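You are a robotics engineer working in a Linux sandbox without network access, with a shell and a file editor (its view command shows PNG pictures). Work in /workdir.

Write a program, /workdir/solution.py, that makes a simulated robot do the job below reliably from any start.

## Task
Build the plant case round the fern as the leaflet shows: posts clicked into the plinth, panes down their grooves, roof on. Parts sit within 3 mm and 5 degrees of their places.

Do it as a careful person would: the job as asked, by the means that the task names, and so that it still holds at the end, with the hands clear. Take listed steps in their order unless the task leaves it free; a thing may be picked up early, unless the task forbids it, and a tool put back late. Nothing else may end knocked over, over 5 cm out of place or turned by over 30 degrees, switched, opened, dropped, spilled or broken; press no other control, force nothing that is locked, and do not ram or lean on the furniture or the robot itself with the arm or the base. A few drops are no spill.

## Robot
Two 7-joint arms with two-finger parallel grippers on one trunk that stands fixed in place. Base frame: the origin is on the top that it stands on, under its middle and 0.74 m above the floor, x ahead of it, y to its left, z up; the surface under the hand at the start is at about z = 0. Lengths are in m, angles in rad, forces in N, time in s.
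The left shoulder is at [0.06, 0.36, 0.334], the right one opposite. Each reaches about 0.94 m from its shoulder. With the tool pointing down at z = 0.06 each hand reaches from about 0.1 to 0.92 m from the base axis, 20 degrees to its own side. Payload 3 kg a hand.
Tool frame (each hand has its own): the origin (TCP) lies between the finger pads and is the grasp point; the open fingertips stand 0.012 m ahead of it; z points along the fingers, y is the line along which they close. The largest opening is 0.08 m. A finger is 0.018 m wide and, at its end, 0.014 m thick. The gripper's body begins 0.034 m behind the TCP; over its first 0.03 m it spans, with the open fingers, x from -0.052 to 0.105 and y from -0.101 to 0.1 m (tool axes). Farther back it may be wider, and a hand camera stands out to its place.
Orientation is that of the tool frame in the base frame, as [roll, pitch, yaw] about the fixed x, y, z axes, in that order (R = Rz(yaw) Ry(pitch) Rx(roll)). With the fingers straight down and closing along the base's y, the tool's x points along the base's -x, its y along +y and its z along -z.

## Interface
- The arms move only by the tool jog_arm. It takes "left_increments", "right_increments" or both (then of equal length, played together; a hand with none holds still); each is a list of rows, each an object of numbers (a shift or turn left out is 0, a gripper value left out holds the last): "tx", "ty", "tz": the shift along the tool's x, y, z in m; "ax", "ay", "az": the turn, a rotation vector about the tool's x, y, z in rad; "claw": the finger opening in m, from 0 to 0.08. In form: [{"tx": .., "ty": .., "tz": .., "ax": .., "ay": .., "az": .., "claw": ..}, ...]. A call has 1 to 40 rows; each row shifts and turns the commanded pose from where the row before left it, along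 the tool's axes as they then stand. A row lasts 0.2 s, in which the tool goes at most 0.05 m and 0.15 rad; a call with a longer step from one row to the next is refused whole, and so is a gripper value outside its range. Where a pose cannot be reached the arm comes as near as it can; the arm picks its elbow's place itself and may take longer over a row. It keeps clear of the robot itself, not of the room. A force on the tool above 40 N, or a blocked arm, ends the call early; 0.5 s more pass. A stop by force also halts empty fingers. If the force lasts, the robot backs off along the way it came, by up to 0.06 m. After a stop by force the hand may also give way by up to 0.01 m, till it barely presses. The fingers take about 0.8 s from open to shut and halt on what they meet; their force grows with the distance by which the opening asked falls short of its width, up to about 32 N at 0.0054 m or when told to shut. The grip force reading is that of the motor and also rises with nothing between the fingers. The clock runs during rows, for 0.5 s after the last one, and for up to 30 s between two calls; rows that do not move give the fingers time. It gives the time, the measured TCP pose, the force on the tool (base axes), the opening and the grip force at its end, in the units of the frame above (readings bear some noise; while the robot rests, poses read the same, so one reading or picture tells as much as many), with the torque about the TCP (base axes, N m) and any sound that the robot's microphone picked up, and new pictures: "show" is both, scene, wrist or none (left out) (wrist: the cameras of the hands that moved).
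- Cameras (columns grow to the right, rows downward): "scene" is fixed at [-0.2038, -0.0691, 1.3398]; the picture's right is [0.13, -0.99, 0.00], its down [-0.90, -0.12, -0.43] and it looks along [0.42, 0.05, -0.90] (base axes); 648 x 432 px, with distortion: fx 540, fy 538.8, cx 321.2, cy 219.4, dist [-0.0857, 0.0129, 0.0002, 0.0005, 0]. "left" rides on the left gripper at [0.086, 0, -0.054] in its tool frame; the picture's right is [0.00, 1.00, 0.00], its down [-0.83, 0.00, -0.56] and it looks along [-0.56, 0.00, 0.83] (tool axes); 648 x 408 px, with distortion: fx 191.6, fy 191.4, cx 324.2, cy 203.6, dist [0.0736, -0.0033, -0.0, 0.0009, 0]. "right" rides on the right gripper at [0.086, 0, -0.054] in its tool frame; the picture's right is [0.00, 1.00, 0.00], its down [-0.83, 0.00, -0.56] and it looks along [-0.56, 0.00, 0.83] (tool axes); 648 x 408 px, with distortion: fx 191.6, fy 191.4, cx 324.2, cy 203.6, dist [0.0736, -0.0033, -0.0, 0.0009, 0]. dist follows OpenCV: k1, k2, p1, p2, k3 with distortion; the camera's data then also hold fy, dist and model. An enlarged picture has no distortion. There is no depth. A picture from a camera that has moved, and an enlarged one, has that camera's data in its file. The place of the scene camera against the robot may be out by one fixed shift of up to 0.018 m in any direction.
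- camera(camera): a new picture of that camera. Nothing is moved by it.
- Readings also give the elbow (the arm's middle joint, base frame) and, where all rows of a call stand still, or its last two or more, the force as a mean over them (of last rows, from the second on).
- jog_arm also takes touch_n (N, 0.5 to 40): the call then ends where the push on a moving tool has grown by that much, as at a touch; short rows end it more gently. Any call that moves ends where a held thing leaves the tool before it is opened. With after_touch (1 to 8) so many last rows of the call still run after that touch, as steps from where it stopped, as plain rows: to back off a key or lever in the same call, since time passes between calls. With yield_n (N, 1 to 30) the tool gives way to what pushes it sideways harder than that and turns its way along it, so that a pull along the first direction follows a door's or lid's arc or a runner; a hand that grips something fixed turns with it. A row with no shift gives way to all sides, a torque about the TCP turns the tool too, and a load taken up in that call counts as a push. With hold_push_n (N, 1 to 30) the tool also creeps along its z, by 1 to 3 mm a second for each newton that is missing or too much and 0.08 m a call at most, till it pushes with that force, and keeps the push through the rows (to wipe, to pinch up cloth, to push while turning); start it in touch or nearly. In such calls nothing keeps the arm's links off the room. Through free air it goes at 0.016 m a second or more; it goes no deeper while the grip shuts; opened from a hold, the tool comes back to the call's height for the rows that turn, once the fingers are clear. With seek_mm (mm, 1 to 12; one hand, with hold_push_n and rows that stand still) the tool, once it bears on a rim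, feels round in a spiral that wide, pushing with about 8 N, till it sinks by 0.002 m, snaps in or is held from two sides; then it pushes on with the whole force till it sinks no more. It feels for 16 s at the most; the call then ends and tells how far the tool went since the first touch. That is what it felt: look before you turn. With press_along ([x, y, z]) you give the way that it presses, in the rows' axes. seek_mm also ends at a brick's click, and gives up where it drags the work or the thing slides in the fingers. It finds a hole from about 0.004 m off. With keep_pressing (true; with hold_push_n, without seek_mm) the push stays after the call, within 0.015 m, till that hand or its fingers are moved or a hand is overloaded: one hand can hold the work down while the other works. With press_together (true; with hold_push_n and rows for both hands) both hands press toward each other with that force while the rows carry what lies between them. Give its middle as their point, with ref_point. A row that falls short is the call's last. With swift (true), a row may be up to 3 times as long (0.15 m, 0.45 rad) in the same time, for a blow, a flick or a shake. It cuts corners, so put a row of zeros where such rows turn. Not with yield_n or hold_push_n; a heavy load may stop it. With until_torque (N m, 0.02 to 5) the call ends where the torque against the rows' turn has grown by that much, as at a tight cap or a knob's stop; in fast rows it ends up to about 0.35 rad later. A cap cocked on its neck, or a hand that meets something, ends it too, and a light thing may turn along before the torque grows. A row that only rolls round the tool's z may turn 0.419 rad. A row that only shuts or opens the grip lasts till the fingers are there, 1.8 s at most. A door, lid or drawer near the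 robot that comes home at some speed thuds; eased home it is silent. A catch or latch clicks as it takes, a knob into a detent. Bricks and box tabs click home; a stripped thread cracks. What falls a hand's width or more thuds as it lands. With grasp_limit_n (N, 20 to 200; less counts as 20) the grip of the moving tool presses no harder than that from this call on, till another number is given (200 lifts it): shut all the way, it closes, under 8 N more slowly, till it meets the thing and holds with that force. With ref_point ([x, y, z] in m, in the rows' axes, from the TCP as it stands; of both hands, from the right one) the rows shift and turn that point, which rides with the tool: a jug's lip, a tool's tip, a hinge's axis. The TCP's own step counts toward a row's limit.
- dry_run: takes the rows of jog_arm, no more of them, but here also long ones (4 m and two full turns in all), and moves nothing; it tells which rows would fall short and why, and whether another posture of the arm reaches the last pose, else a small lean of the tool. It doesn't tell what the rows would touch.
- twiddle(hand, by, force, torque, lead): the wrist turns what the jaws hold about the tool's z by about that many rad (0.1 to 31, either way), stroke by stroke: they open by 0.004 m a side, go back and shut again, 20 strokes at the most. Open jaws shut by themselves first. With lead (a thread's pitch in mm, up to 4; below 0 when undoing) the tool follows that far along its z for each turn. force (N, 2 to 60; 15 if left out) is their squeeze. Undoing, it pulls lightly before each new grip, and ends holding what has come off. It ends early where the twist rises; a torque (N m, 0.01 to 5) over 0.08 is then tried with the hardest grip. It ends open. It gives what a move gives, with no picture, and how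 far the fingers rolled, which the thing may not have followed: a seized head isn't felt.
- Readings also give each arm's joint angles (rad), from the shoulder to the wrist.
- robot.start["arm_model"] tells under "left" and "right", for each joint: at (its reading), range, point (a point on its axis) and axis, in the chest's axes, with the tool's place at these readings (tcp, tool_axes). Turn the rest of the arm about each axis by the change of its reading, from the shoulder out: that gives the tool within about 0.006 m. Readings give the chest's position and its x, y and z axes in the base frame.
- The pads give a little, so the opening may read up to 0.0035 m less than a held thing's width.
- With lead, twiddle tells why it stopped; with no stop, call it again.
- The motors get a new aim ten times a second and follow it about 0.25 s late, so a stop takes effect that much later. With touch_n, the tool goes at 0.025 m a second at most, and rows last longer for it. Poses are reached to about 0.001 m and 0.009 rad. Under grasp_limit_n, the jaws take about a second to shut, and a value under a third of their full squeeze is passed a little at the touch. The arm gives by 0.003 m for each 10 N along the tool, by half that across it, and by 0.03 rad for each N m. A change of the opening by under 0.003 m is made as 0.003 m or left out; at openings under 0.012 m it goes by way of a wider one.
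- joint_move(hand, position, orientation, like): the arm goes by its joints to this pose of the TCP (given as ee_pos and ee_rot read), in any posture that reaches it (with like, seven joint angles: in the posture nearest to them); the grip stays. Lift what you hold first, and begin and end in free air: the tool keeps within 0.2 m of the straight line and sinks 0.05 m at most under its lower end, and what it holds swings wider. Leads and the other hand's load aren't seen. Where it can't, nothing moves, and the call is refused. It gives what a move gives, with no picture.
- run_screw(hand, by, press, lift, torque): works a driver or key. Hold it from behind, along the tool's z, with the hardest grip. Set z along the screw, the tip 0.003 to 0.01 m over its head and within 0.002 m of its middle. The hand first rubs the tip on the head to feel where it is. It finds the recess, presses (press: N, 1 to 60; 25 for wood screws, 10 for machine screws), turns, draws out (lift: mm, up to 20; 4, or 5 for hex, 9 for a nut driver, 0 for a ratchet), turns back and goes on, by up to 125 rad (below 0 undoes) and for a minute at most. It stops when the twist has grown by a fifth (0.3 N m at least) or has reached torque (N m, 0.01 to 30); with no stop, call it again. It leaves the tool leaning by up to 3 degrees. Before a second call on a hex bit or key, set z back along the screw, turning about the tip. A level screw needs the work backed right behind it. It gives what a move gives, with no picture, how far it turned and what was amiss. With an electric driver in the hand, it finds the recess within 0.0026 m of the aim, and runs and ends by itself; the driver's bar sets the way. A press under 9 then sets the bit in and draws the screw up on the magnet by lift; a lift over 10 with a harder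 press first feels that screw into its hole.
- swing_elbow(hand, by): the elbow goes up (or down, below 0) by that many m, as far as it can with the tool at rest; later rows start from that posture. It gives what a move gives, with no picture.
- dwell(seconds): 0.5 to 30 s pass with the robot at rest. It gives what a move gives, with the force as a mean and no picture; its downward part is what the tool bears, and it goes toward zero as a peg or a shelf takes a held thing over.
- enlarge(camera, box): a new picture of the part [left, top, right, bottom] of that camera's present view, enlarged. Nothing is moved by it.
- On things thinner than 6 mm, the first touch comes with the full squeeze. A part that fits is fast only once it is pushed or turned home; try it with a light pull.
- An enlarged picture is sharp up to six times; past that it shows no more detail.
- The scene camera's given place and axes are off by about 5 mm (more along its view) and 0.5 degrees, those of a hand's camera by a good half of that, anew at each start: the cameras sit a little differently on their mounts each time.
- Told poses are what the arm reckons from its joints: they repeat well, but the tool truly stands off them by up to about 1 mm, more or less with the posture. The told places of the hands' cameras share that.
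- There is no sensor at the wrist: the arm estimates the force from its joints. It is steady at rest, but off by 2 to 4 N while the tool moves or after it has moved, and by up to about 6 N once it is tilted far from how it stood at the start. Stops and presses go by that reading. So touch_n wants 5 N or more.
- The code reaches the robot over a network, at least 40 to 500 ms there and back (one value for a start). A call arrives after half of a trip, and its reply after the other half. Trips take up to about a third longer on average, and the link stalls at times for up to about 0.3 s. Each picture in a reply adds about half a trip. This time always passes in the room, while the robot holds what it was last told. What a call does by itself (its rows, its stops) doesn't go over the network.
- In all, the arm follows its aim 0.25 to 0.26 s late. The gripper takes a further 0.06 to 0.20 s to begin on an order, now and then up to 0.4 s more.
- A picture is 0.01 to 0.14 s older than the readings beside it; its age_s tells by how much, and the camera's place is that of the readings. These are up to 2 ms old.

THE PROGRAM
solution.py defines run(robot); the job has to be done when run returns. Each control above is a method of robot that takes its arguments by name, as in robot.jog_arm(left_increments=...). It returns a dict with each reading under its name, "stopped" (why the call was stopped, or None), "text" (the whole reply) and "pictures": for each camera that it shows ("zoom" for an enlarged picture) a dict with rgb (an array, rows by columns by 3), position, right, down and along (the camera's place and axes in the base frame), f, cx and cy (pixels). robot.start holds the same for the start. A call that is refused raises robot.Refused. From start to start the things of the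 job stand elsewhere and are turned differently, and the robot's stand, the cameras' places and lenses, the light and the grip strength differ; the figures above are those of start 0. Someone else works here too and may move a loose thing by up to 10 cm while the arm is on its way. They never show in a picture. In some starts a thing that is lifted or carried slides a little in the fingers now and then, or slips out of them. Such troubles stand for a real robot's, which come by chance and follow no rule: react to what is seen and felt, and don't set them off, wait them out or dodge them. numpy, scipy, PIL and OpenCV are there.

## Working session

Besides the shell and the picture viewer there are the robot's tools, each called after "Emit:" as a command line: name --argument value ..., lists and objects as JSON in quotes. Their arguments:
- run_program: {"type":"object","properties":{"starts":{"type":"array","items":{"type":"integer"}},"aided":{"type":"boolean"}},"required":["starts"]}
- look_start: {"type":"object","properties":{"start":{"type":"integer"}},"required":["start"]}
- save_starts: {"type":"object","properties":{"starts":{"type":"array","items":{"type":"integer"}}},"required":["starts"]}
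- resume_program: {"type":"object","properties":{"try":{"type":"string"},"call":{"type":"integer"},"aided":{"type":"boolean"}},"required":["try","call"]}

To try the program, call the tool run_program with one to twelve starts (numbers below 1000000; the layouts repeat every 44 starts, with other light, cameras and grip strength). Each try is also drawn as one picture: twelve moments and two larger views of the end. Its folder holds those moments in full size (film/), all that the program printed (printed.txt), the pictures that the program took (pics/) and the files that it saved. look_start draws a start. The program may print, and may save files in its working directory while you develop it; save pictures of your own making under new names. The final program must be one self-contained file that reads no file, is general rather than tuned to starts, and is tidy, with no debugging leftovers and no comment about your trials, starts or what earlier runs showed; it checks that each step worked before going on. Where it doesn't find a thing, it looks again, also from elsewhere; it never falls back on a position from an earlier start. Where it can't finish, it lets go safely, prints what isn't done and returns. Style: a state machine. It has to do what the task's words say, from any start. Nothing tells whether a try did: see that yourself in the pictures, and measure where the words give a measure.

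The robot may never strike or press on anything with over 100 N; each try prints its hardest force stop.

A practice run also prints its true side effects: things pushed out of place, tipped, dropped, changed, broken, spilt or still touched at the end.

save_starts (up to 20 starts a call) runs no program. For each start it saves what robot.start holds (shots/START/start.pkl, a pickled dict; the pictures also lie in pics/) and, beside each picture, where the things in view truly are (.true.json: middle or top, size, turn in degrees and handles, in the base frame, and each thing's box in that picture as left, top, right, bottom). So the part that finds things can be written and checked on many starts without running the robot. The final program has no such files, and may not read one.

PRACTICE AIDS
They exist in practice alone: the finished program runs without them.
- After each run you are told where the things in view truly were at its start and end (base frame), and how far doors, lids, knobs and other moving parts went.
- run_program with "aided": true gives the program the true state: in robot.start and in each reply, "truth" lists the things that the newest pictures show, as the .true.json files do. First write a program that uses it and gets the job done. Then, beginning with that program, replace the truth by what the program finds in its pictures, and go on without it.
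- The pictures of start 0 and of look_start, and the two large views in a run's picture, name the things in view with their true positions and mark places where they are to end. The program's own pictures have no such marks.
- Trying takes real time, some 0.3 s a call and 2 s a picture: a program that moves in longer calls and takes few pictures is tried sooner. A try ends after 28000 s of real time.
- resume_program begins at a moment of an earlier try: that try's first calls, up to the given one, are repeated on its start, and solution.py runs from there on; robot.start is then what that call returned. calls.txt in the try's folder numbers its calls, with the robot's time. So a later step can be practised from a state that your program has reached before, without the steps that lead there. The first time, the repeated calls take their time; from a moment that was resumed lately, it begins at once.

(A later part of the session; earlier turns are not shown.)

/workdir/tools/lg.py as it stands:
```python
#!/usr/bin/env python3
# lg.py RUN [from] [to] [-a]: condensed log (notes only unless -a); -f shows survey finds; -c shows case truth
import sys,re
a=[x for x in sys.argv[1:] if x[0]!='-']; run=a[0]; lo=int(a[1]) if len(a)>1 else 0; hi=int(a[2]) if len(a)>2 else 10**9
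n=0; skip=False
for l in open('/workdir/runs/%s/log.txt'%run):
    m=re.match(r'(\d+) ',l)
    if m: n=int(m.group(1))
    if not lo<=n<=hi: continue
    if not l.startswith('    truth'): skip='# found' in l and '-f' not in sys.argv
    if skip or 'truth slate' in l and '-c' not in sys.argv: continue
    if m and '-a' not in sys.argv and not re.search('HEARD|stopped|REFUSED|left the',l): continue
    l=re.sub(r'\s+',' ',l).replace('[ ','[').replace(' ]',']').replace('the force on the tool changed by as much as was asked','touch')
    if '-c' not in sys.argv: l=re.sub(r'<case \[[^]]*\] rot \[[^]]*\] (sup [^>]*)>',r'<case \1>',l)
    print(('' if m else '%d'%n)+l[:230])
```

Emit:
run_program --starts '[26,38,39,35,30,12,5,40,34,17,29,36]' --aided true

```text
start 26: the program ran to its end; ended at 512 s after 328 calls; force stops 0; side effects: none; picture: runs/032_start26/film.png
truly, at the start (base frame, m): slate plinth middle [0.317, 0.107, 0.015], turned 20.0 degrees; long pane middle [0.488, -0.225, 0.075], turned -90.0 degrees; short pane middle [0.323, -0.225, 0.075], turned -90.0 degrees; short pane middle [0.378, -0.225, 0.075], turned -90.0 degrees; long pane middle [0.433, -0.225, 0.075], turned -90.0 degrees; hipped roof middle [0.506, 0.388, 0.047], turned -4.0 degrees; corner post middle [0.265, 0.49, 0.087], turned -90.0 degrees; corner post middle [0.265, 0.42, 0.087], turned -90.0 degrees; corner post middle [0.265, 0.35, 0.087], turned -90.0 degrees; corner post middle [0.265, 0.28, 0.087], turned -90.0 degrees; case leaflet middle [0.64, 0.08, 0.133], turned -90.0 degrees; potted snake plant middle [0.653, 0.635, 0.289], turned 90.0 degrees; right case parts board middle [0.37, -0.225, 0.019], turned -90.0 degrees; left case parts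 board middle [0.37, 0.385, 0.014], turned -90.0 degrees; yellow cloth middle [0.448, 0.698, 0.025], its own corners [[0.516, 0.762, 0.001], [0.461, 0.678, 0.001], [0.366, 0.566, 0.001], [0.409, 0.791, 0.004]], 25% lying open
truly, at the end (base frame, m): slate plinth middle [0.317, 0.107, 0.015], turned 19.0 degrees; potted button fern middle [0.316, 0.106, 0.073], turned 18.0 degrees; long pane middle [0.297, 0.163, 0.088], turned 20.0 degrees; short pane middle [0.393, 0.133, 0.088], turned -71.0 degrees; short pane middle [0.241, 0.081, 0.088], turned -70.0 degrees; long pane middle [0.337, 0.05, 0.088], turned 20.0 degrees; hipped roof middle [0.317, 0.107, 0.188], turned 20.0 degrees; corner post middle [0.412, 0.077, 0.082], turned -161.0 degrees; corner post middle [0.261, 0.024, 0.082], turned -161.0 degrees; corner post middle [0.221, 0.137, 0.082], turned 19.0 degrees; corner post middle [0.372, 0.19, 0.082], turned 109.0 degrees
the case is built
t 512.2 calls 328 cpu 64 MB 376

start 38: the program ran to its end; ended at 477 s after 299 calls; force stops 0; side effects: none; picture: runs/032_start38/film.png
truly, at the start (base frame, m): slate plinth middle [0.274, -0.072, 0.015], turned 115.0 degrees; potted button fern middle [0.212, -0.306, 0.06], turned 126.0 degrees; long pane middle [0.438, -0.375, 0.075], turned -90.0 degrees; short pane middle [0.273, -0.375, 0.075], turned -90.0 degrees; short pane middle [0.328, -0.375, 0.075], turned -90.0 degrees; long pane middle [0.383, -0.375, 0.075], turned -90.0 degrees; hipped roof middle [0.458, 0.264, 0.047], turned -170.0 degrees; corner post middle [0.2, 0.348, 0.087], turned -91.0 degrees; corner post middle [0.199, 0.278, 0.087], turned -91.0 degrees; corner post middle [0.198, 0.208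, 0.087], turned -91.0 degrees; corner post middle [0.197, 0.138, 0.087], turned -91.0 degrees; case leaflet middle [0.593, -0.094, 0.133], turned -90.0 degrees; potted snake plant middle [0.603, 0.485, 0.289], turned 90.0 degrees; right case parts board middle [0.32, -0.375, 0.019], turned -90.0 degrees
truly, at the end (base frame, m): slate plinth middle [0.274, -0.072, 0.015], turned 115.0 degrees; potted button fern middle [0.273, -0.072, 0.073], turned 91.0 degrees; long pane middle [0.328, -0.047, 0.088], turned -65.0 degrees; short pane middle [0.308, -0.144, 0.088], turned -154.0 degrees; short pane middle [0.239, 0.0, 0.088], turned -155.0 degrees; long pane middle [0.22, -0.098, 0.088], turned -65.0 degrees; hipped roof middle [0.273, -0.071, 0.188], turned 115.0 degrees; corner post middle [0.253, -0.17, 0.082], turned -155.0 degrees; corner post middle [0.185, -0.025, 0.082], turned -64.0 degrees; corner post middle [0.362, -0.119, 0.082], turned 116.0 degrees; corner post middle [0.294, 0.026, 0.082], turned -65.0 degrees
the case is built
t 476.6 calls 299 cpu 64 MB 384

start 39: the program ran to its end; ended at 2052 s after 1675 calls; force stops 0; side effects: none; picture: runs/032_start39/film.png
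truly, at the start (base frame, m): slate plinth middle [0.264, -0.016, 0.015], turned 103.0 degrees; potted button fern middle [0.067, -0.17, 0.051], turned -45.0 degrees; long pane middle [0.439, -0.325, 0.075], turned -90.0 degrees; short pane middle [0.274, -0.325, 0.075], turned -90.0 degrees; short pane middle [0.329, -0.325, 0.075], turned -90.0 degrees; long pane middle [0.384, -0.325, 0.075], turned -90.0 degrees; hipped roof middle [0.326, 0.255, 0.047], turned 97.0 degrees; corner post middle [0.2, 0.383, 0.087], turned -87.0 degrees; corner post middle [0.204, 0.313, 0.087], turned -87.0 degrees; corner post middle [0.208, 0.244, 0.087], turned -87.0 degrees; corner post middle [0.212, 0.174, 0.087], turned -87.0 degrees; potted snake plant middle [0.602, 0.535, 0.289], turned 90.0 degrees; case leaflet middle [0.59, -0.02, 0.133], turned -90.0 degrees; right case parts board middle [0.32, -0.325, 0.019], turned -90.0 degrees; left case parts board middle [0.311, 0.285, 0.014], turned -87.0 degrees
truly, at the end (base frame, m): slate plinth middle [0.264, -0.016, 0.015], turned 103.0 degrees; potted button fern middle [0.265, -0.016, 0.073], turned 27.0 degrees; long pane middle [0.322, -0.002, 0.088], turned -76.0 degrees; short pane middle [0.17, -0.511, 0.009], turned -52.0 degrees; short pane middle [0.328, -0.325, 0.075], turned -90.0 degrees; long pane middle [0.205, -0.03, 0.088], turned -77.0 degrees; hipped roof middle [0.326, 0.255, 0.047], turned 97.0 degrees; corner post middle [0.224, -0.108, 0.082], turned -167.0 degrees; corner post middle [0.187, 0.048, 0.082], turned 13.0 degrees; corner post middle [0.341, -0.08, 0.082], turned 13.0 degrees; corner post middle [0.304, 0.076, 0.082], turned -77.0 degrees
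the left arm was stopped on its way
take: the post did not come up
survey: the right arm has no free posture for this
back_out: the short pane does not go in
back_out: the short pane does not go in
back_out: the short pane does not go in
survey: the right arm has no free posture for this
survey: the right arm has no free posture for this
survey: the right arm has no free posture for this
back_out: the short pane does not go in
back_out: the short pane does not go in
back_out: the short pane does not go in
back_out: the short pane does not go in
back_out: the short pane does not go in
back_out: the short pane does not go in
not done: short pane, short pane, roof
t 2051.9 calls 1672 cpu 356 MB 398

start 35: the program ran to its end; ended at 654 s after 344 calls; force stops 0; side effects: none; picture: runs/032_start35/film.png
truly, at the start (base frame, m): slate plinth middle [0.289, 0.076, 0.015], turned 153.0 degrees; potted button fern middle [0.268, -0.181, 0.06], turned -23.0 degrees; long pane middle [0.488, -0.225, 0.075], turned -90.0 degrees; short pane middle [0.323, -0.225, 0.075], turned -90.0 degrees; short pane middle [0.378, -0.225, 0.075], turned -90.0 degrees; long pane middle [0.433, -0.225, 0.075], turned -90.0 degrees; hipped roof middle [0.479, 0.44, 0.047], turned -165.0 degrees; corner post middle [0.239, 0.491, 0.087], turned -90.0 degrees; corner post middle [0.238, 0.421, 0.087], turned -90.0 degrees; corner post middle [0.238, 0.351, 0.087], turned -90.0 degrees; corner post middle [0.237, 0.281, 0.087], turned -90.0 degrees; case leaflet middle [0.64, 0.08, 0.133], turned -90.0 degrees; potted snake plant middle [0.653, 0.635, 0.289], turned 90.0 degrees; right case parts board middle [0.37, -0.225, 0.019], turned -90.0 degrees;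 left case parts board middle [0.343, 0.386, 0.014], turned -90.0 degrees; yellow cloth middle [0.448, 0.698, 0.025], its own corners [[0.516, 0.762, 0.001], [0.461, 0.678, 0.001], [0.366, 0.566, 0.001], [0.409, 0.791, 0.004]], 25% lying open
truly, at the end (base frame, m): slate plinth middle [0.289, 0.076, 0.015], turned 153.0 degrees; potted button fern middle [0.287, 0.076, 0.073], turned 129.0 degrees; long pane middle [0.261, 0.022, 0.088], turned -27.0 degrees; short pane middle [0.36, 0.039, 0.088], turned -117.0 degrees; short pane middle [0.218, 0.112, 0.088], turned -117.0 degrees; long pane middle [0.316, 0.13, 0.088], turned -27.0 degrees; hipped roof middle [0.289, 0.075, 0.188], turned 153.0 degrees; corner post middle [0.333, -0.014, 0.082], turned 153.0 degrees; corner post middle [0.387, 0.093, 0.082], turned -27.0 degrees; corner post middle [0.19, 0.059, 0.082], turned -117.0 degrees; corner post middle [0.245, 0.166, 0.082], turned -117.0 degrees
truly, parts that move: brown carton right top flap turns from 90 (shut) to 0 (open) degrees: -0 at the start, -0 to -0 on the way, -0 at the end
survey: some part is not to be seen
the case is built
t 653.7 calls 344 cpu 76 MB 409

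start 30: the program ran to its end; ended at 822 s after 412 calls; force stops 0; side effects: none; picture: runs/032_start30/film.png
truly, at the start (base frame, m): slate plinth middle [0.31, -0.066, 0.015], turned -161.0 degrees; long pane middle [0.438, -0.375, 0.075], turned -90.0 degrees; short pane middle [0.328, -0.375, 0.075], turned -90.0 degrees; long pane middle [0.383, -0.375, 0.075], turned -90.0 degrees; hipped roof middle [0.437, 0.29, 0.047], turned 97.0 degrees; corner post middle [0.215, 0.34, 0.087], turned -90.0 degrees; corner post middle [0.215, 0.27, 0.087], turned -90.0 degrees; corner post middle [0.215, 0.2, 0.087], turned -90.0 degrees; corner post middle [0.215, 0.13, 0.087], turned -90.0 degrees; case leaflet middle [0.59, -0.07, 0.133], turned -90.0 degrees; potted snake plant middle [0.603, 0.485, 0.289], turned 90.0 degrees; left case parts board middle [0.32, 0.235, 0.014], turned -90.0 degrees
truly, at the end (base frame, m): slate plinth middle [0.31, -0.066, 0.015], turned -161.0 degrees; potted button fern middle [0.31, -0.065, 0.073], turned -21.0 degrees; long pane middle [0.291, -0.009, 0.088], turned 19.0 degrees; short pane middle [0.235, -0.092, 0.088], turned -71.0 degrees; short pane middle [0.386, -0.04, 0.088], turned -71.0 degrees; long pane middle [0.329, -0.123, 0.088], turned -161.0 degrees; hipped roof middle [0.311, -0.065, 0.188], turned -161.0 degrees; corner post middle [0.215, -0.035, 0.082], turned 19.0 degrees; corner post middle [0.367, 0.017, 0.082], turned 109.0 degrees; corner post middle [0.254, -0.149, 0.082], turned -161.0 degrees; corner post middle [0.405, -0.097, 0.082], turned -71.0 degrees
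carry_over: the right arm was stopped on its way
survey: the right arm has no free posture for this
the post is laid aside for a new grip
carry_over: the left arm was stopped on its way
survey: the left arm has no free posture for this
the case is built
t 821.5 calls 412 cpu 92 MB 419

start 12: the program ran to its end; ended at 479 s after 306 calls; force stops 0; side effects: none; picture: runs/032_start12/film.png
truly, at the start (base frame, m): slate plinth middle [0.315, 0.031, 0.015], turned -159.0 degrees; long pane middle [0.488, -0.275, 0.075], turned -90.0 degrees; short pane middle [0.323, -0.275, 0.075], turned -90.0 degrees; short pane middle [0.378, -0.275, 0.075], turned -90.0 degrees; long pane middle [0.433, -0.275, 0.075], turned -90.0 degrees; hipped roof middle [0.448, 0.413, 0.047], turned -178.0 degrees; corner post middle [0.247, 0.437, 0.087], turned -89.0 degrees; corner post middle [0.249, 0.367, 0.087], turned -89.0 degrees; corner post middle [0.25, 0.297, 0.087], turned -89.0 degrees; corner post middle [0.252, 0.227, 0.087], turned -89.0 degrees; case leaflet middle [0.648, 0.014, 0.133], turned -90.0 degrees; potted snake plant middle [0.653, 0.585, 0.289], turned 90.0 degrees; left case parts board middle [0.354, 0.334, 0.014], turned -89.0 degrees; right case parts board middle [0.37, -0.275, 0.019], turned -90.0 degrees; yellow cloth middle [0.448, 0.648, 0.025], its own corners [[0.516, 0.712, 0.001], [0.461, 0.628, 0.001], [0.366, 0.516, 0.001], [0.409, 0.741, 0.004]], 25% lying open
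truly, at the end (base frame, m): slate plinth middle [0.314, 0.031, 0.015], turned -159.0 degrees; potted button fern middle [0.314, 0.031, 0.073], turned 53.0 degrees; long pane middle [0.293, 0.087, 0.088], turned 21.0 degrees; short pane middle [0.389, 0.058, 0.088], turned -69.0 degrees; short pane middle [0.24, 0.003, 0.088], turned -69.0 degrees; long pane middle [0.335, -0.025, 0.088], turned 21.0 degrees; hipped roof middle [0.315, 0.031, 0.188], turned -159.0 degrees; corner post middle [0.261, -0.053, 0.082], turned -160.0 degrees; corner post middle [0.41, 0.003, 0.082], turned -159.0 degrees; corner post middle [0.218, 0.059, 0.082], turned -160.0 degrees; corner post middle [0.368, 0.115, 0.082], turned -159.0 degrees
the case is built
t 479.3 calls 306 cpu 65 MB 384

start 5: the program ran to its end; ended at 517 s after 314 calls; force stops 0; side effects: none; picture: runs/032_start5/film.png
truly, at the start (base frame, m): slate plinth middle [0.323, -0.029, 0.015], turned -27.0 degrees; long pane middle [0.488, -0.325, 0.075], turned -90.0 degrees; short pane middle [0.323, -0.325, 0.075], turned -90.0 degrees; short pane middle [0.378, -0.325, 0.075], turned -90.0 degrees; long pane middle [0.433, -0.325, 0.075], turned -90.0 degrees; hipped roof middle [0.402, 0.321, 0.047], turned -126.0 degrees; corner post middle [0.248, 0.388, 0.087], turned -90.0 degrees; corner post middle [0.248, 0.318, 0.087], turned -90.0 degrees; corner post middle [0.248, 0.248, 0.087], turned -90.0 degrees; corner post middle [0.248, 0.178, 0.087], turned -90.0 degrees; potted snake plant middle [0.653, 0.535, 0.289], turned 90.0 degrees; case leaflet middle [0.646, 0.001, 0.133], turned -90.0 degrees; left case parts board middle [0.353, 0.283, 0.014], turned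 -90.0 degrees; yellow cloth middle [0.448, 0.598, 0.025], its own corners [[0.516, 0.662, 0.001], [0.461, 0.578, 0.001], [0.366, 0.466, 0.001], [0.409, 0.691, 0.004]], 25% lying open; right case parts board middle [0.37, -0.325, 0.019], turned -90.0 degrees
truly, at the end (base frame, m): slate plinth middle [0.323, -0.03, 0.015], turned -27.0 degrees; potted button fern middle [0.323, -0.03, 0.073], turned 30.0 degrees; long pane middle [0.35, 0.025, 0.088], turned -27.0 degrees; short pane middle [0.394, -0.067, 0.088], turned -117.0 degrees; short pane middle [0.252, 0.006, 0.088], turned -117.0 degrees; long pane middle [0.295, -0.082, 0.088], turned -27.0 degrees; hipped roof middle [0.322, -0.03, 0.188], turned 153.0 degrees; corner post middle [0.224, -0.047, 0.082], turned 153.0 degrees; corner post middle [0.421, -0.013, 0.082], turned -27.0 degrees; corner post middle [0.279, 0.06, 0.082], turned -117.0 degrees; corner post middle [0.367, -0.119, 0.082], turned -27.0 degrees
the case is built
t 517.2 calls 314 cpu 64 MB 388

start 40: the program ran to its end; ended at 569 s after 335 calls; force stops 0; side effects: none; picture: runs/032_start40/film.png
truly, at the start (base frame, m): slate plinth middle [0.34, 0.027, 0.015], turned 170.0 degrees; long pane middle [0.488, -0.275, 0.075], turned -90.0 degrees; short pane middle [0.323, -0.275, 0.075], turned -90.0 degrees; short pane middle [0.378, -0.275, 0.075], turned -90.0 degrees; long pane middle [0.433, -0.275, 0.075], turned -90.0 degrees; hipped roof middle [0.382, 0.348, 0.047], turned -15.0 degrees; corner post middle [0.246, 0.457, 0.087], turned -90.0 degrees; corner post middle [0.246, 0.387, 0.087], turned -90.0 degrees; corner post middle [0.247, 0.317, 0.087], turned -90.0 degrees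; corner post middle [0.247, 0.247, 0.087], turned -90.0 degrees; case leaflet middle [0.64, 0.03, 0.133], turned -90.0 degrees; left case parts board middle [0.351, 0.353, 0.014], turned -90.0 degrees; potted snake plant middle [0.653, 0.585, 0.289], turned 90.0 degrees; right case parts board middle [0.37, -0.275, 0.019], turned -90.0 degrees; yellow cloth middle [0.448, 0.648, 0.025], its own corners [[0.516, 0.712, 0.001], [0.461, 0.628, 0.001], [0.366, 0.516, 0.001], [0.409, 0.741, 0.004]], 25% lying open
truly, at the end (base frame, m): slate plinth middle [0.34, 0.028, 0.015], turned 170.0 degrees; potted button fern middle [0.34, 0.028, 0.073], turned 124.0 degrees; long pane middle [0.35, 0.087, 0.088], turned -10.0 degrees; short pane middle [0.419, 0.013, 0.088], turned -100.0 degrees; short pane middle [0.262, 0.041, 0.088], turned -100.0 degrees; long pane middle [0.329, -0.031, 0.088], turned -10.0 degrees; hipped roof middle [0.34, 0.028, 0.188], turned -10.0 degrees; corner post middle [0.408, -0.046, 0.082], turned 80.0 degrees; corner post middle [0.25, -0.017, 0.082], turned -100.0 degrees; corner post middle [0.272, 0.101, 0.082], turned -10.0 degrees; corner post middle [0.429, 0.072, 0.082], turned 170.0 degrees
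carry_over: the left arm has no free way
survey: the left arm has no free way
survey: the left arm has no free way
survey: the left arm has no free way
survey: the left arm has no free way
survey: the left arm has no free way
the case is built
t 569.2 calls 334 cpu 102 MB 387

start 34: the program ran to its end; ended at 484 s after 309 calls; force stops 0; side effects: none; picture: runs/032_start34/film.png
truly, at the start (base frame, m): slate plinth middle [0.398, 0.037, 0.015], turned 4.0 degrees; long pane middle [0.489, -0.275, 0.075], turned -90.0 degrees; short pane middle [0.324, -0.275, 0.075], turned -90.0 degrees; short pane middle [0.379, -0.275, 0.075], turned -90.0 degrees; long pane middle [0.434, -0.275, 0.075], turned -90.0 degrees; hipped roof middle [0.397, 0.361, 0.047], turned 143.0 degrees; corner post middle [0.255, 0.441, 0.087], turned -91.0 degrees; corner post middle [0.254, 0.371, 0.087], turned -91.0 degrees; corner post middle [0.252, 0.301, 0.087], turned -91.0 degrees; corner post middle [0.25, 0.231, 0.087], turned -91.0 degrees; case leaflet middle [0.642, 0.037, 0.133], turned -90.0 degrees; left case parts board middle [0.358, 0.333, 0.014], turned -91.0 degrees; potted snake plant middle [0.652, 0.585, 0.289], turned 90.0 degrees; right case parts board middle [0.37, -0.275, 0.019], turned -90.0 degrees; yellow cloth middle [0.447, 0.648, 0.025], its own corners [[0.515, 0.713, 0.001], [0.461, 0.628, 0.001], [0.366, 0.516, 0.001], [0.409, 0.741, 0.004]], 25% lying open
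truly, at the end (base frame, m): slate plinth middle [0.398, 0.037, 0.015], turned 5.0 degrees; potted button fern middle [0.397, 0.039, 0.073], turned 57.0 degrees; long pane middle [0.392, 0.098, 0.088], turned 4.0 degrees; short pane middle [0.478, 0.043, 0.088], turned -85.0 degrees; short pane middle [0.319, 0.03, 0.088], turned -85.0 degrees; long pane middle [0.402, -0.022, 0.088], turned 4.0 degrees; hipped roof middle [0.398, 0.037, 0.188], turned -175.0 degrees; corner post middle [0.482, -0.016, 0.082], turned 95.0 degrees; corner post middle [0.323, -0.029, 0.082], turned -175.0 degrees; corner post middle [0.313, 0.091, 0.082], turned -175.0 degrees; corner post middle [0.473, 0.104, 0.082], turned -175.0 degrees
the case is built
t 484.1 calls 309 cpu 64 MB 380

start 17: the program ran to its end; ended at 753 s after 397 calls; force stops 0; side effects: none; picture: runs/032_start17/film.png
truly, at the start (base frame, m): slate plinth middle [0.278, 0.028, 0.015], turned -128.0 degrees; potted button fern middle [0.187, -0.2, 0.06], turned 68.0 degrees; long pane middle [0.438, -0.275, 0.075], turned -90.0 degrees; short pane middle [0.273, -0.275, 0.075], turned -90.0 degrees; short pane middle [0.328, -0.275, 0.075], turned -90.0 degrees; long pane middle [0.383, -0.275, 0.075], turned -90.0 degrees; hipped roof middle [0.343, 0.386, 0.047], turned -11.0 degrees; corner post middle [0.214, 0.449, 0.087], turned -91.0 degrees; corner post middle [0.212, 0.379, 0.087], turned -91.0 degrees; corner post middle [0.21, 0.309, 0.087], turned -91.0 degrees; corner post middle [0.209, 0.239, 0.087], turned -91.0 degrees; case leaflet middle [0.595, 0.023, 0.133], turned -91.0 degrees; potted snake plant middle [0.603, 0.585, 0.289], turned 90.0 degrees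; left case parts board middle [0.316, 0.341, 0.014], turned -91.0 degrees; right case parts board middle [0.32, -0.275, 0.019], turned -90.0 degrees; yellow cloth middle [0.398, 0.648, 0.025], its own corners [[0.466, 0.712, 0.001], [0.411, 0.628, 0.001], [0.316, 0.516, 0.001], [0.359, 0.741, 0.004]], 25% lying open
truly, at the end (base frame, m): slate plinth middle [0.278, 0.029, 0.015], turned -128.0 degrees; potted button fern middle [0.278, 0.027, 0.073], turned 26.0 degrees; long pane middle [0.325, -0.009, 0.088], turned -129.0 degrees; short pane middle [0.328, 0.091, 0.088], turned -38.0 degrees; short pane middle [0.23, -0.034, 0.088], turned -38.0 degrees; long pane middle [0.232, 0.066, 0.088], turned 52.0 degrees; hipped roof middle [0.278, 0.029, 0.188], turned -129.0 degrees; corner post middle [0.276, -0.071, 0.082], turned 141.0 degrees; corner post middle [0.182, 0.003, 0.082], turned -38.0 degrees; corner post middle [0.375, 0.054, 0.082], turned -39.0 degrees; corner post middle [0.281, 0.129, 0.082], turned -128.0 degrees
carry_over: the left arm was stopped on its way
survey: the left arm has no free way
survey: the left arm has no free way
survey: the left arm has no free way
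survey: the left arm has no free way
survey: the left arm has no free way
survey: the left arm has no free way
take: the fingers did not close on the roof
the case is built
t 752.8 calls 392 cpu 111 MB 397

start 29: the program ran to its end; ended at 617 s after 348 calls; force stops 0; side effects: none; picture: runs/032_start29/film.png
truly, at the start (base frame, m): slate plinth middle [0.418, 0.094, 0.015], turned 178.0 degrees; potted button fern middle [0.157, -0.082, 0.051], turned -164.0 degrees; long pane middle [0.489, -0.225, 0.075], turned -90.0 degrees; short pane middle [0.324, -0.225, 0.075], turned -90.0 degrees; short pane middle [0.379, -0.225, 0.075], turned -90.0 degrees; long pane middle [0.434, -0.225, 0.075], turned -90.0 degrees; hipped roof middle [0.395, 0.413, 0.047], turned 35.0 degrees; corner post middle [0.255, 0.499, 0.087], turned -92.0 degrees; corner post middle [0.252, 0.429, 0.087], turned -92.0 degrees; corner post middle [0.249, 0.359, 0.087], turned -92.0 degrees; corner post middle [0.246, 0.289, 0.087], turned -92.0 degrees; case leaflet middle [0.64, 0.08, 0.133], turned -90.0 degrees; left case parts board middle [0.355, 0.389, 0.014], turned -92.0 degrees; right case parts board middle [0.37, -0.225, 0.019], turned -90.0 degrees; potted snake plant middle [0.652, 0.635, 0.289], turned 90.0 degrees
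truly, at the end (base frame, m): slate plinth middle [0.418, 0.094, 0.015], turned 178.0 degrees; potted button fern middle [0.418, 0.094, 0.073], turned -91.0 degrees; long pane middle [0.419, 0.154, 0.088], turned -2.0 degrees; short pane middle [0.337, 0.096, 0.088], turned -92.0 degrees; short pane middle [0.498, 0.091, 0.088], turned -92.0 degrees; long pane middle [0.416, 0.034, 0.088], turned -2.0 degrees; hipped roof middle [0.419, 0.094, 0.188], turned -2.0 degrees; corner post middle [0.496, 0.031, 0.082], turned -2.0 degrees; corner post middle [0.336, 0.036, 0.082], turned 178.0 degrees; corner post middle [0.5, 0.151, 0.082], turned 88.0 degrees; corner post middle [0.34, 0.156, 0.082], turned 178.0 degrees
approach: no arm can take the short pane
the case is built
t 617.1 calls 348 cpu 68 MB 412

start 36: the program ran to its end; ended at 523 s after 308 calls; force stops 0; side effects: none; picture: runs/032_start36/film.png
truly, at the start (base frame, m): slate plinth middle [0.376, 0.065, 0.015], turned 10.0 degrees; potted button fern middle [0.248, -0.166, 0.06], turned 117.0 degrees; long pane middle [0.488, -0.275, 0.075], turned -90.0 degrees; short pane middle [0.323, -0.275, 0.075], turned -90.0 degrees; short pane middle [0.378, -0.275, 0.075], turned -90.0 degrees; long pane middle [0.433, -0.275, 0.075], turned -90.0 degrees; hipped roof middle [0.472, 0.372, 0.047], turned -48.0 degrees; corner post middle [0.265, 0.44, 0.087], turned -90.0 degrees; corner post middle [0.265, 0.37, 0.087], turned -90.0 degrees; corner post middle [0.265, 0.3, 0.087], turned -90.0 degrees; corner post middle [0.265, 0.23, 0.087], turned -90.0 degrees; case leaflet middle [0.64, 0.03, 0.133], turned -90.0 degrees; left case parts board middle [0.37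, 0.335, 0.014], turned -90.0 degrees; potted snake plant middle [0.653, 0.585, 0.289], turned 90.0 degrees; right case parts board middle [0.37, -0.275, 0.019], turned -90.0 degrees; yellow cloth middle [0.448, 0.648, 0.025], its own corners [[0.516, 0.712, 0.001], [0.461, 0.628, 0.001], [0.366, 0.516, 0.001], [0.409, 0.741, 0.004]], 25% lying open
truly, at the end (base frame, m): slate plinth middle [0.376, 0.064, 0.015], turned 9.0 degrees; potted button fern middle [0.376, 0.064, 0.073], turned 111.0 degrees; long pane middle [0.366, 0.124, 0.088], turned 10.0 degrees; short pane middle [0.456, 0.077, 0.088], turned -81.0 degrees; short pane middle [0.297, 0.051, 0.088], turned -81.0 degrees; long pane middle [0.385, 0.005, 0.088], turned 10.0 degrees; hipped roof middle [0.377, 0.065, 0.188], turned -171.0 degrees; corner post middle [0.307, -0.008, 0.082], turned -81.0 degrees; corner post middle [0.288, 0.111, 0.082], turned 9.0 degrees; corner post middle [0.465, 0.018, 0.082], turned 99.0 degrees; corner post middle [0.445, 0.137, 0.082], turned -81.0 degrees
the case is built
t 522.9 calls 308 cpu 63 MB 387
```

```bash
cd /workdir; python3 tools/lg.py 032_start39 0 420 | grep -v "found\|truth\|# case" | cut -c1-170 | head -70
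```

```text
22 # calibrated right <case sup 0.60/109> [1.3 -1.6 2.3] rot [-0.23 -0.05 -0.06] 
31 # calibrated left <case sup 0.69/125> [1.1 1.5 3.] rot [0.21 -0.07 -0.09] 
31 # plan fern left 14.0023 [0. 0. 76.] rot [180. 0. 180.] 
35!! the left arm was stopped on its way 
35 # plan fern left 13.5639 [0. 0. 81.] rot [180. -22. 180.] 
41 # sight <fern [66.8 -170.5 0.3] rot [0.02 0.15 60.] sup 0.68/0> 
48 # both <case sup 0.53/19> <fern held [-30.3 0. 75.1] rot [-180. 22. -180.] sup 0.69/16> 
51 # both <case sup 0.57/20> <fern held [-30.3 0. 75.1] rot [-180. 22. 180.] sup 0.68/15> 
56 # hover <fern held [-30.3 0. 75.1] rot [-180. 22. 180.] sup 0.68/15> [0.006 0.7625 0.2982] 
57 enter jog left t 111.8 [0.2651, -0.0163, 0.1023] [-3.138, -0.386, -0.82] F [0.0, -0.9, -0.3] o 0.0478 {'touch_n': 6, 'e': '0.8 -0.1 1.9'} stopped in row 8 (left hand):
57 # entered 0.0084 
57 # lowered -0.0008 
61 # check <case sup 0.68/55> <fern [265.1 -16.6 22.5] rot [0.13 0.08 133.09] sup 0.73/47> [-0.8 -0.2 0.4] rot [0.12 0.03 0.] 
61 # plan post right 1.3556 [0. 0. 122.] rot [180. 0. 180.] 
67 # sight <post [210.9 172.5 12.1] rot [0.08 0.37 93.97] sup 0.52/0> 
73 # both <case sup 0.31/11> <post held [-1.3 0.6 122.] rot [-179.92 0.61 -179.89] sup 0.38/12> 
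77 # both <case sup 0.49/24> <post held [-0.8 0.6 122.] rot [-179.94 0.38 -179.95] sup 0.50/33> 
82 # hover <post held [-0.8 0.6 122.] rot [-179.94 0.38 -179.95] sup 0.50/33> [-0.3007 -0.5111 -0.4725] 
83 # entered 0.0097 
84 click jog right t 153.9 [0.3041, 0.0754, 0.1298] [-3.14, -0.008, -1.34] F [-1.5, 0.4, 5.9] o 0.0181 {'touch_n': 18, 'e': '0.3 0.8 11.2'} stopped in row 8 (right hand):
85 click jog right t 155.7 [0.3043, 0.0754, 0.1289] [-3.14, -0.007, -1.339] F [-0.2, 2.3, -2.9] o 0.0181 {'touch_n': 26, 'e': '0.5 0.8 15.1'} stopped in row 7 (right hand
89 # check <case sup 0.47/23> <post [303.4 74.9 7.8] rot [-0.01 0.34 103.49] sup 0.56/52> [0.1 0.3 0.2] rot [-0.02 0.33 0.15] 
89 # plan post right 1.0519 [0. 0. 122.] rot [180. -20. 180.] 
93 # sight <post [207.6 242.4 12.2] rot [0.11 0.27 -86.38] sup 0.60/0> 
97 take jog right t 173.1 [0.2074, 0.2416, 0.1839] [3.141, -0.354, 1.632] F [-0.6, 1.4, -1.3] o 0.0 {'e': '-0.0 -0.2 -0.3'} stopped in row 4 (right hand): the held thing 
97!! take: the post did not come up 
114!! survey: the right arm has no free posture for this 
135 # plan post right 1.7538 [0. 0. 124.] rot [180. -40. 180.] 
138 # sight <post [208.5 241.6 10.4] rot [0.25 0.3 -86.47] sup 0.54/0> 
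146 # both <case sup 0.49/34> <post held [-81.2 -0.4 93.9] rot [180. 40.97 179.87] sup 0.33/27> 
150 # both <case sup 0.42/42> <post held [-78.7 -0.1 95.8] rot [-179.84 39.45 -179.96] sup 0.41/33> 
154 # both <case sup 0.46/44> <post held [-78.2 -0. 96.3] rot [-179.86 39.14 -179.94] sup 0.37/34> 
159 # hover <post held [-78.2 -0. 96.3] rot [-179.86 39.14 -179.94] sup 0.37/34> [0.8714 -0.1444 0.2226] 
160 # entered 0.0098 
161 click jog right t 271.2 [0.3428, -0.0796, 0.1298] [-3.138, -0.689, -2.909] F [1.2, -1.7, -4.5] o 0.0181 {'touch_n': 18, 'e': '1.4 -0.4 10.2'} stopped in row 7 (right 
165 # check <case sup 0.51/54> <post [340.2 -80.2 6.5] rot [0.14 0.28 13.43] sup 0.57/54> [-0.1 -0.1 -0.7] rot [0.17 0.2 0.18] 
165 # plan post right 4.5091 [0. 0. 124.] rot [180. -40. 180.] 
168 # sight <post [206.4 313.3 11.8] rot [0.11 -0.97 3.34] sup 0.47/0> 
175 # both <case sup 0.47/45> <post held [-78. 1.2 96.3] rot [179.89 38.95 179.79] sup 0.46/25> 
179 # both <case sup 0.42/65> <post held [-79.9 1.3 94.8] rot [-179.86 40.06 -180.] sup 0.27/34> 
184 # hover <post held [-79.9 1.3 94.8] rot [-179.86 40.06 -180.] sup 0.27/34> [-0.6645 0.0583 0.5687] 
185 # entered 0.0105 
186 click jog right t 307.6 [0.1872, 0.0485, 0.1305] [-3.138, -0.702, -1.34] F [-0.1, -0.5, -4.2] o 0.0181 {'touch_n': 18, 'e': '0.5 -0.0 10.9'} stopped in row 7 (right h
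190 # check <case sup 0.46/68> <post [185.3 48.4 7.1] rot [0.16 -0.12 103.33] sup 0.50/54> [0.6 -0.1 -0.1] rot [0.06 -0.15 -0.06] 
190 # plan post left 10.3646 [-7.8 0. 126.] rot [180. 45. 180.] 
196 # sight <post [200.3 384.3 13.2] rot [-0.02 -0.12 178.22] sup 0.77/0> 
203 # both <case sup 0.46/32> <post held [83.6 0.5 94.7] rot [-179.83 -45. 179.98] sup 0.54/16> 
207 # both <case sup 0.50/67> <post held [83.5 0.4 94.7] rot [-179.74 -44.99 179.89] sup 0.54/36> 
212 # hover <post held [83.5 0.4 94.7] rot [-179.74 -44.99 179.89] sup 0.54/36> [-0.4581 0.0079 -0.6646] 
213 # entered 0.0097 
214 click jog left t 352.6 [0.2256, -0.1155, 0.1339] [-3.136, 0.785, -1.335] F [0.8, -5.4, -4.1] o 0.0181 {'touch_n': 18, 'e': '-0.3 -0.4 10.6'} stopped in row 7 (left ha
218 # check <case sup 0.56/114> <post [223.6 -106.9 8.3] rot [-0.05 0.08 102.86] sup 0.67/44> [0.6 0.2 0.] rot [-0.08 -0.23 -0.34] 
218 # plan long pane right 3.9851 [-20. 0. 107.] rot [180. 0. 180.] 
226 # sight <long pane [438.3 -325.1 9.2] rot [-1.06 -0.23 90.21] sup 0.51/0> 
232 # both <case sup 0.37/49> <long pane held [-18.3 0.6 107.3] rot [-179.9 -0.66 -179.25] sup 0.48/15> 
236 # both <case sup 0.48/109> <long pane held [-18.7 0.5 106.9] rot [179.99 -0.37 -179.31] sup 0.58/28> 
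240 # hover <long pane held [-18.7 0.5 106.9] rot [179.99 -0.37 -179.31] sup 0.58/28> [-0.0228 -0.2228 0.1868] 
241 # entered 0.0107 
242 # in mouth <long pane held [-16.7 0.1 107.7] rot [179.91 -1.32 -179.65] sup 0.58/28> 
244 lower jog right t 401.7 [0.327, -0.0214, 0.1294] [3.142, 0.007, -1.333] F [0.8, 0.3, 0.7] o 0.0041 {'touch_n': 7, 'e': '1.3 -0.5 3.8'} stopped in row 6 (right hand): 
244 # lowered -0.0008 
248 # check <case sup 0.50/179> <long pane [320.5 -3.3 23.4] rot [0.12 0.13 103.81] sup 0.60/30> [0.1 0.7 0.2] rot [0.2 -0.01 0.52] 
248 # plan long pane left 4.2173 [-20. 0. 107.] rot [180. 0. 180.] 
258 # sight <long pane [385.4 -324.9 9.6] rot [1.59 -0.13 -90.08] sup 0.62/0> 
265 # both <case sup 0.44/46> <long pane held [-15.6 0.4 108.2] rot [-179.83 -1.56 -179.86] sup 0.51/15> 
269 # both <case sup 0.56/105> <long pane held [-19.7 0.2 107.3] rot [-179.9 0.13 179.91] sup 0.59/26> 
273 # both <case sup 0.56/104> <long pane held [-19.3 0.3 107.] rot [-179.86 -0.08 179.9] sup 0.59/27> 
277 # hover <long pane held [-19.3 0.3 107.] rot [-179.86 -0.08 179.9] sup 0.59/27> [-0.0852 -0.0356 -0.3362] 
278 enter jog left t 444.0 [0.2005, -0.0112, 0.2624] [3.14, 0.004, 1.798] F [-1.2, -0.2, -0.2] o 0.0041 {'touch_n': 6, 'e': '-0.2 -0.8 7.3'} stopped in row 5 (left hand):
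278 # entered 0.0023 
```

```bash
cd /workdir && grep -n "plan short pane" runs/032_start39/log.txt | head -3; awk '/plan short pane/{f=1} f' runs/032_start39/log.txt | grep -v "found\|# case\|enlarge\|truth slate" | cut -c1-190 | sed -n 1,62p
```

```text
571:  # plan short pane left 3.1635 [  0.   0. 107.] rot [180.   0. 180.]
  # plan short pane left 3.1635 [  0.   0. 107.] rot [180.   0. 180.]
299 approach jog left t 471.8 [0.2015, -0.0112, 0.1994] [3.14, 0.004, 1.798] F [-0.8, -2.2, -0.4] o 0.024 {'e': '0.6 -1.0 -0.1'}  
300 approach joi left t 474.3 [0.4582, -0.1951, 0.4205] [3.007, 0.301, 1.815] F [0.1, -0.5, -1.0] o 0.024 {'e': '0.5 -0.0 0.1'}  
301 approach joi left t 476.0 [0.2718, -0.3251, 0.1858] [3.126, -0.005, 1.581] F [1.5, 1.6, -1.4] o 0.024 {'e': '-0.4 0.1 -0.2'}  
302 sight jog left t 478.7 [0.3218, -0.3241, 0.2067] [3.128, -0.004, 1.583] F [-0.1, -1.5, -0.3] o 0.024 {'touch_n': 12, 'e': '-0.1 0.7 -0.0'}  
304 sight jog left t 479.9 [0.2725, -0.3258, 0.1859] [3.126, -0.004, 1.583] F [1.0, -1.7, 1.8] o 0.024 {'e': '0.3 -0.6 -0.1'}  
  # sight <short pane [ 274.9 -324.    10. ] rot [  1.39   0.   -90.12] sup 0.63/0>
    truth short pane [0.273, -0.325, 0.075] yaw -90.0 tilt 1 mine-true [0.3 1.  0.5] yaw -90.1 tilt 1.4
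306 sight jog left t 481.1 [0.2725, -0.3243, 0.1868] [3.119, 0.002, 1.573] F [0.2, -1.8, 0.7] o 0.024 {'touch_n': 10, 'e': '0.2 -0.3 -0.2'}  
307 take jog left t 484.5 [0.2721, -0.3238, 0.1171] [3.119, 0.002, 1.573] F [-0.6, -2.2, 0.2] o 0.024 {'touch_n': 8, 'e': '-0.2 0.2 0.1'}  
308 take jog left t 485.5 [0.2724, -0.3237, 0.1173] [3.119, 0.002, 1.565] F [0.0, -2.7, -0.1] o 0.0041 {'e': '0.1 0.3 0.3'}  
309 take jog left t 487.1 [0.2719, -0.3231, 0.1677] [3.119, 0.002, 1.564] F [0.3, -2.4, -1.5] o 0.0041 {'e': '-0.4 0.9 0.7'}  
310 carry_over joi left t 490.8 [0.2464, -0.1693, 0.3845] [-2.772, -0.278, 2.641] F [0.8, -2.6, -1.3] o 0.0041 {'e': '-0.3 -0.0 0.0'}  
311 carry_over joi left t 492.6 [0.2823, -0.0935, 0.3096] [-3.14, -0.003, -2.916] F [-0.5, -2.3, 0.3] o 0.0041 {'e': '0.4 0.6 -0.3'}  
  # both <case [264.5 -16.3   0.7] rot [ -0.04   0.05 103.03] sup 0.40/57> <short pane held [  1.4  -0.9 106.9] rot [179.86  -0.   178.07] sup 0.37/21>
    truth short pane [0.321, -0.084, 0.257] yaw 13.0 tilt 11 mine-true [-40.  -10.6  11.2] yaw 14.9 tilt 0.3
313 line_up jog left t 494.6 [0.2923, -0.0907, 0.3074] [3.14, -0.002, -2.946] F [-1.2, -2.1, -0.2] o 0.0041 {'touch_n': 12, 'e': '-0.0 0.7 -0.3'}  
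314 line_up jog left t 497.2 [0.2925, -0.0913, 0.2797] [3.14, 0.0, -2.946] F [-0.3, -0.1, 1.2] o 0.0041 {'touch_n': 10, 'e': '-0.2 -0.1 -0.0'}  
315 line_up camera {'camera': 'left'} 
  # both <case [264.2 -16.2   0.5] rot [  0.04   0.05 102.99] sup 0.53/110> <short pane held [  1.6  -0.2 106.8] rot [-179.77   -0.31  178.14] sup 0.24/32>
    truth short pane [0.332, -0.083, 0.227] yaw 11.0 tilt 11 mine-true [-40.6  -8.9  11.4] yaw 13.1 tilt 0.4
317 enter jog left t 499.6 [0.2828, -0.0933, 0.2806] [-3.135, 0.012, -2.944] F [1.7, -0.9, 2.9] o 0.0041 {'touch_n': 12, 'e': '-0.1 0.1 0.9'}  
318 enter jog left t 501.2 [0.2818, -0.0943, 0.2746] [-3.135, 0.01, -2.944] F [-2.0, -0.4, -0.2] o 0.0041 {'touch_n': 10, 'e': '-0.5 -1.1 6.3'} stopped in row 4 (left hand): the force on the
319 back_out jog left t 503.6 [0.2824, -0.0931, 0.2824] [-3.135, 0.01, -2.944] F [-1.4, -1.3, -1.9] o 0.0041 {'touch_n': 6, 'e': '-0.2 0.2 -0.2'}  
320 back_out jog left t 506.0 [0.2823, -0.0931, 0.2866] [-3.135, 0.01, -2.944] F [-1.1, -1.4, -1.8] o 0.0041 {'touch_n': 6, 'e': '-0.3 0.2 0.0'}  
321 line_up jog left t 506.9 [0.2913, -0.0922, 0.2867] [-3.14, 0.005, -2.945] F [-2.3, -2.0, -0.8] o 0.0041 {'touch_n': 12, 'e': '-0.4 -0.6 0.1'}  
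322 line_up jog left t 508.1 [0.2912, -0.0916, 0.2785] [3.142, 0.005, -2.945] F [-1.8, -0.9, -0.2] o 0.0041 {'touch_n': 10, 'e': '-0.8 0.2 -0.8'}  
323 line_up camera {'camera': 'left'} 
  # both <case [264.4 -16.    0.6] rot [  0.     0.07 103.02] sup 0.53/109> <short pane held [  5.2  -0.8 107.2] rot [179.9   -1.77 177.84] sup 0.23/32>
    truth short pane [0.335, -0.083, 0.23] yaw 11.0 tilt 6 mine-true [-46.6  -9.8   6.7] yaw 13.4 tilt 1.5
325 line_up jog left t 510.3 [0.2914, -0.0908, 0.2798] [-3.14, 0.029, -2.955] F [-1.6, -0.6, -0.9] o 0.0041 {'touch_n': 12, 'e': '-1.4 0.1 -0.3'}  
326 line_up jog left t 511.1 [0.293, -0.0907, 0.2795] [-3.14, 0.028, -2.953] F [-1.5, -0.6, -0.7] o 0.0041 {'touch_n': 10, 'e': '-0.2 0.1 -0.5'}  
327 line_up camera {'camera': 'left'} 
  # both <case [264.4 -16.4   0.7] rot [  0.     0.04 102.99] sup 0.54/110> <short pane held [  6.3  -1.  106.9] rot [179.93  -1.7  177.85] sup 0.25/32>
    truth short pane [0.338, -0.082, 0.232] yaw 11.0 tilt 5 mine-true [-48.  -10.2   6. ] yaw 13.0 tilt 0.2
329 enter jog left t 513.5 [0.2842, -0.0929, 0.2792] [-3.14, 0.03, -2.953] F [0.6, 0.0, -1.6] o 0.0041 {'touch_n': 12, 'e': '-0.7 -0.2 -0.3'}  
330 enter jog left t 514.8 [0.2842, -0.0933, 0.2717] [-3.14, 0.038, -2.955] F [-2.4, 0.2, 7.3] o 0.0041 {'touch_n': 10, 'e': '-1.0 -0.7 2.9'}  
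331 enter jog left t 515.6 [0.2843, -0.0933, 0.2717] [-3.138, 0.037, -2.955] F [-2.4, 0.1, 7.0] o 0.0041 {'e': '-1.1 -1.2 2.9'}  
332 enter jog left t 516.4 [0.2844, -0.0921, 0.2716] [-3.135, 0.038, -2.957] F [-2.6, -1.3, 6.4] o 0.0041 {'e': '-1.2 -0.8 2.8'}  
  # hover <short pane held [  6.3  -1.  106.9] rot [179.93  -1.7  177.85] sup 0.25/32> [0.1063 0.1597 2.8044]
    truth short pane [0.33, -0.084, 0.224] yaw 11.0 tilt 4 mine-true [-48.1  -9.7   6.1] yaw 12.7 tilt 0.7
333 enter jog left t 517.6 [0.2847, -0.0918, 0.2708] [-3.136, 0.044, -2.955] F [-1.0, -0.2, -0.4] o 0.0041 {'touch_n': 6, 'e': '-0.9 -0.5 18.8'} stopped in row 3 (left hand): the force on th
  # entered -0.0060
  # in mouth <short pane held [ 19.3  -0.6 103. ] rot [-179.88   -9.35  178.43] sup 0.25/32>
    truth short pane [0.331, -0.083, 0.224] yaw 11.0 tilt 4 mine-true [-53.  -10.8   8.1] yaw 12.2 tilt 6.8
335 back_out jog left t 520.7 [0.2848, -0.0918, 0.2791] [-3.141, 0.037, -2.955] F [-0.2, -0.5, -1.1] o 0.0041 {'touch_n': 6, 'e': '-0.8 -0.5 0.3'}  
336 back_out jog left t 523.1 [0.285, -0.0919, 0.2825] [3.14, 0.037, -2.955] F [0.1, -0.8, -0.3] o 0.0041 {'touch_n': 6, 'e': '-0.6 -0.6 -0.3'}  
337 line_up jog left t 524.1 [0.2924, -0.0919, 0.2837] [-3.138, 0.157, -2.944] F [-0.8, -1.6, 0.2] o 0.0041 {'touch_n': 12, 'e': '-1.4 -0.5 0.1'}  
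338 line_up jog left t 525.3 [0.2925, -0.0913, 0.2776] [-3.134, 0.159, -2.944] F [0.5, -1.4, 1.4] o 0.0041 {'touch_n': 10, 'e': '-1.4 -0.2 0.1'}  
339 line_up camera {'camera': 'left'} 
  # both <case [264.4 -16.3   0.7] rot [ -0.     0.08 103.03] sup 0.51/120> <short pane held [ 15.2  -1.4 107.3] rot [179.86  -4.97 177.88] sup 0.26/33>
    truth short pane [0.344, -0.081, 0.236] yaw 11.0 tilt 3 mine-true [-54.  -12.2  -1.5] yaw 13.4 tilt 4.2
341 line_up jog left t 527.5 [0.2961, -0.0914, 0.2808] [3.13, 0.086, -2.948] F [-0.6, -1.6, 0.2] o 0.0041 {'touch_n': 12, 'e': '-0.9 -0.4 -0.3'}  
342 line_up jog left t 528.3 [0.2961, -0.0914, 0.281] [3.131, 0.087, -2.948] F [-0.7, -1.6, 0.3] o 0.0041 {'touch_n': 10, 'e': '-1.0 -0.3 -0.1'}  
343 line_up camera {'camera': 'left'} 
  # both <case [264.  -16.2   0.8] rot [  0.04   0.08 103.03] sup 0.54/112> <short pane held [36.   2.9 99.6] rot [-178.35  -20.75 -179.7 ] sup 0.32/31>
    truth short pane [0.344, -0.081, 0.236] yaw 11.0 tilt 1 mine-true [-57.4 -10.9   5.7] yaw 11.0 tilt 15.9
345 line_up jog left t 530.7 [0.2874, -0.0926, 0.2846] [-3.105, 0.365, -2.899] F [1.2, -0.5, -1.3] o 0.0041 {'touch_n': 12, 'e': '-2.0 -0.3 -0.0'}  
346 line_up jog left t 531.6 [0.288, -0.0926, 0.2786] [-3.107, 0.363, -2.899] F [0.6, -1.1, 0.4] o 0.0041 {'touch_n': 10, 'e': '-0.9 -0.4 -0.2'}  
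347 line_up camera {'camera': 'left'} 
  # both <case [264.3 -16.3   0.6] rot [  0.07   0.08 103.05] sup 0.51/98> <short pane held [ -1.   -1.6 109.6] rot [179.59   0.91 178.38] sup 0.39/24>
    truth short pane [0.346, -0.08, 0.249] yaw 14.0 tilt 15 mine-true [-42.2 -11.5 -11.6] yaw 15.7 tilt 21.8
```

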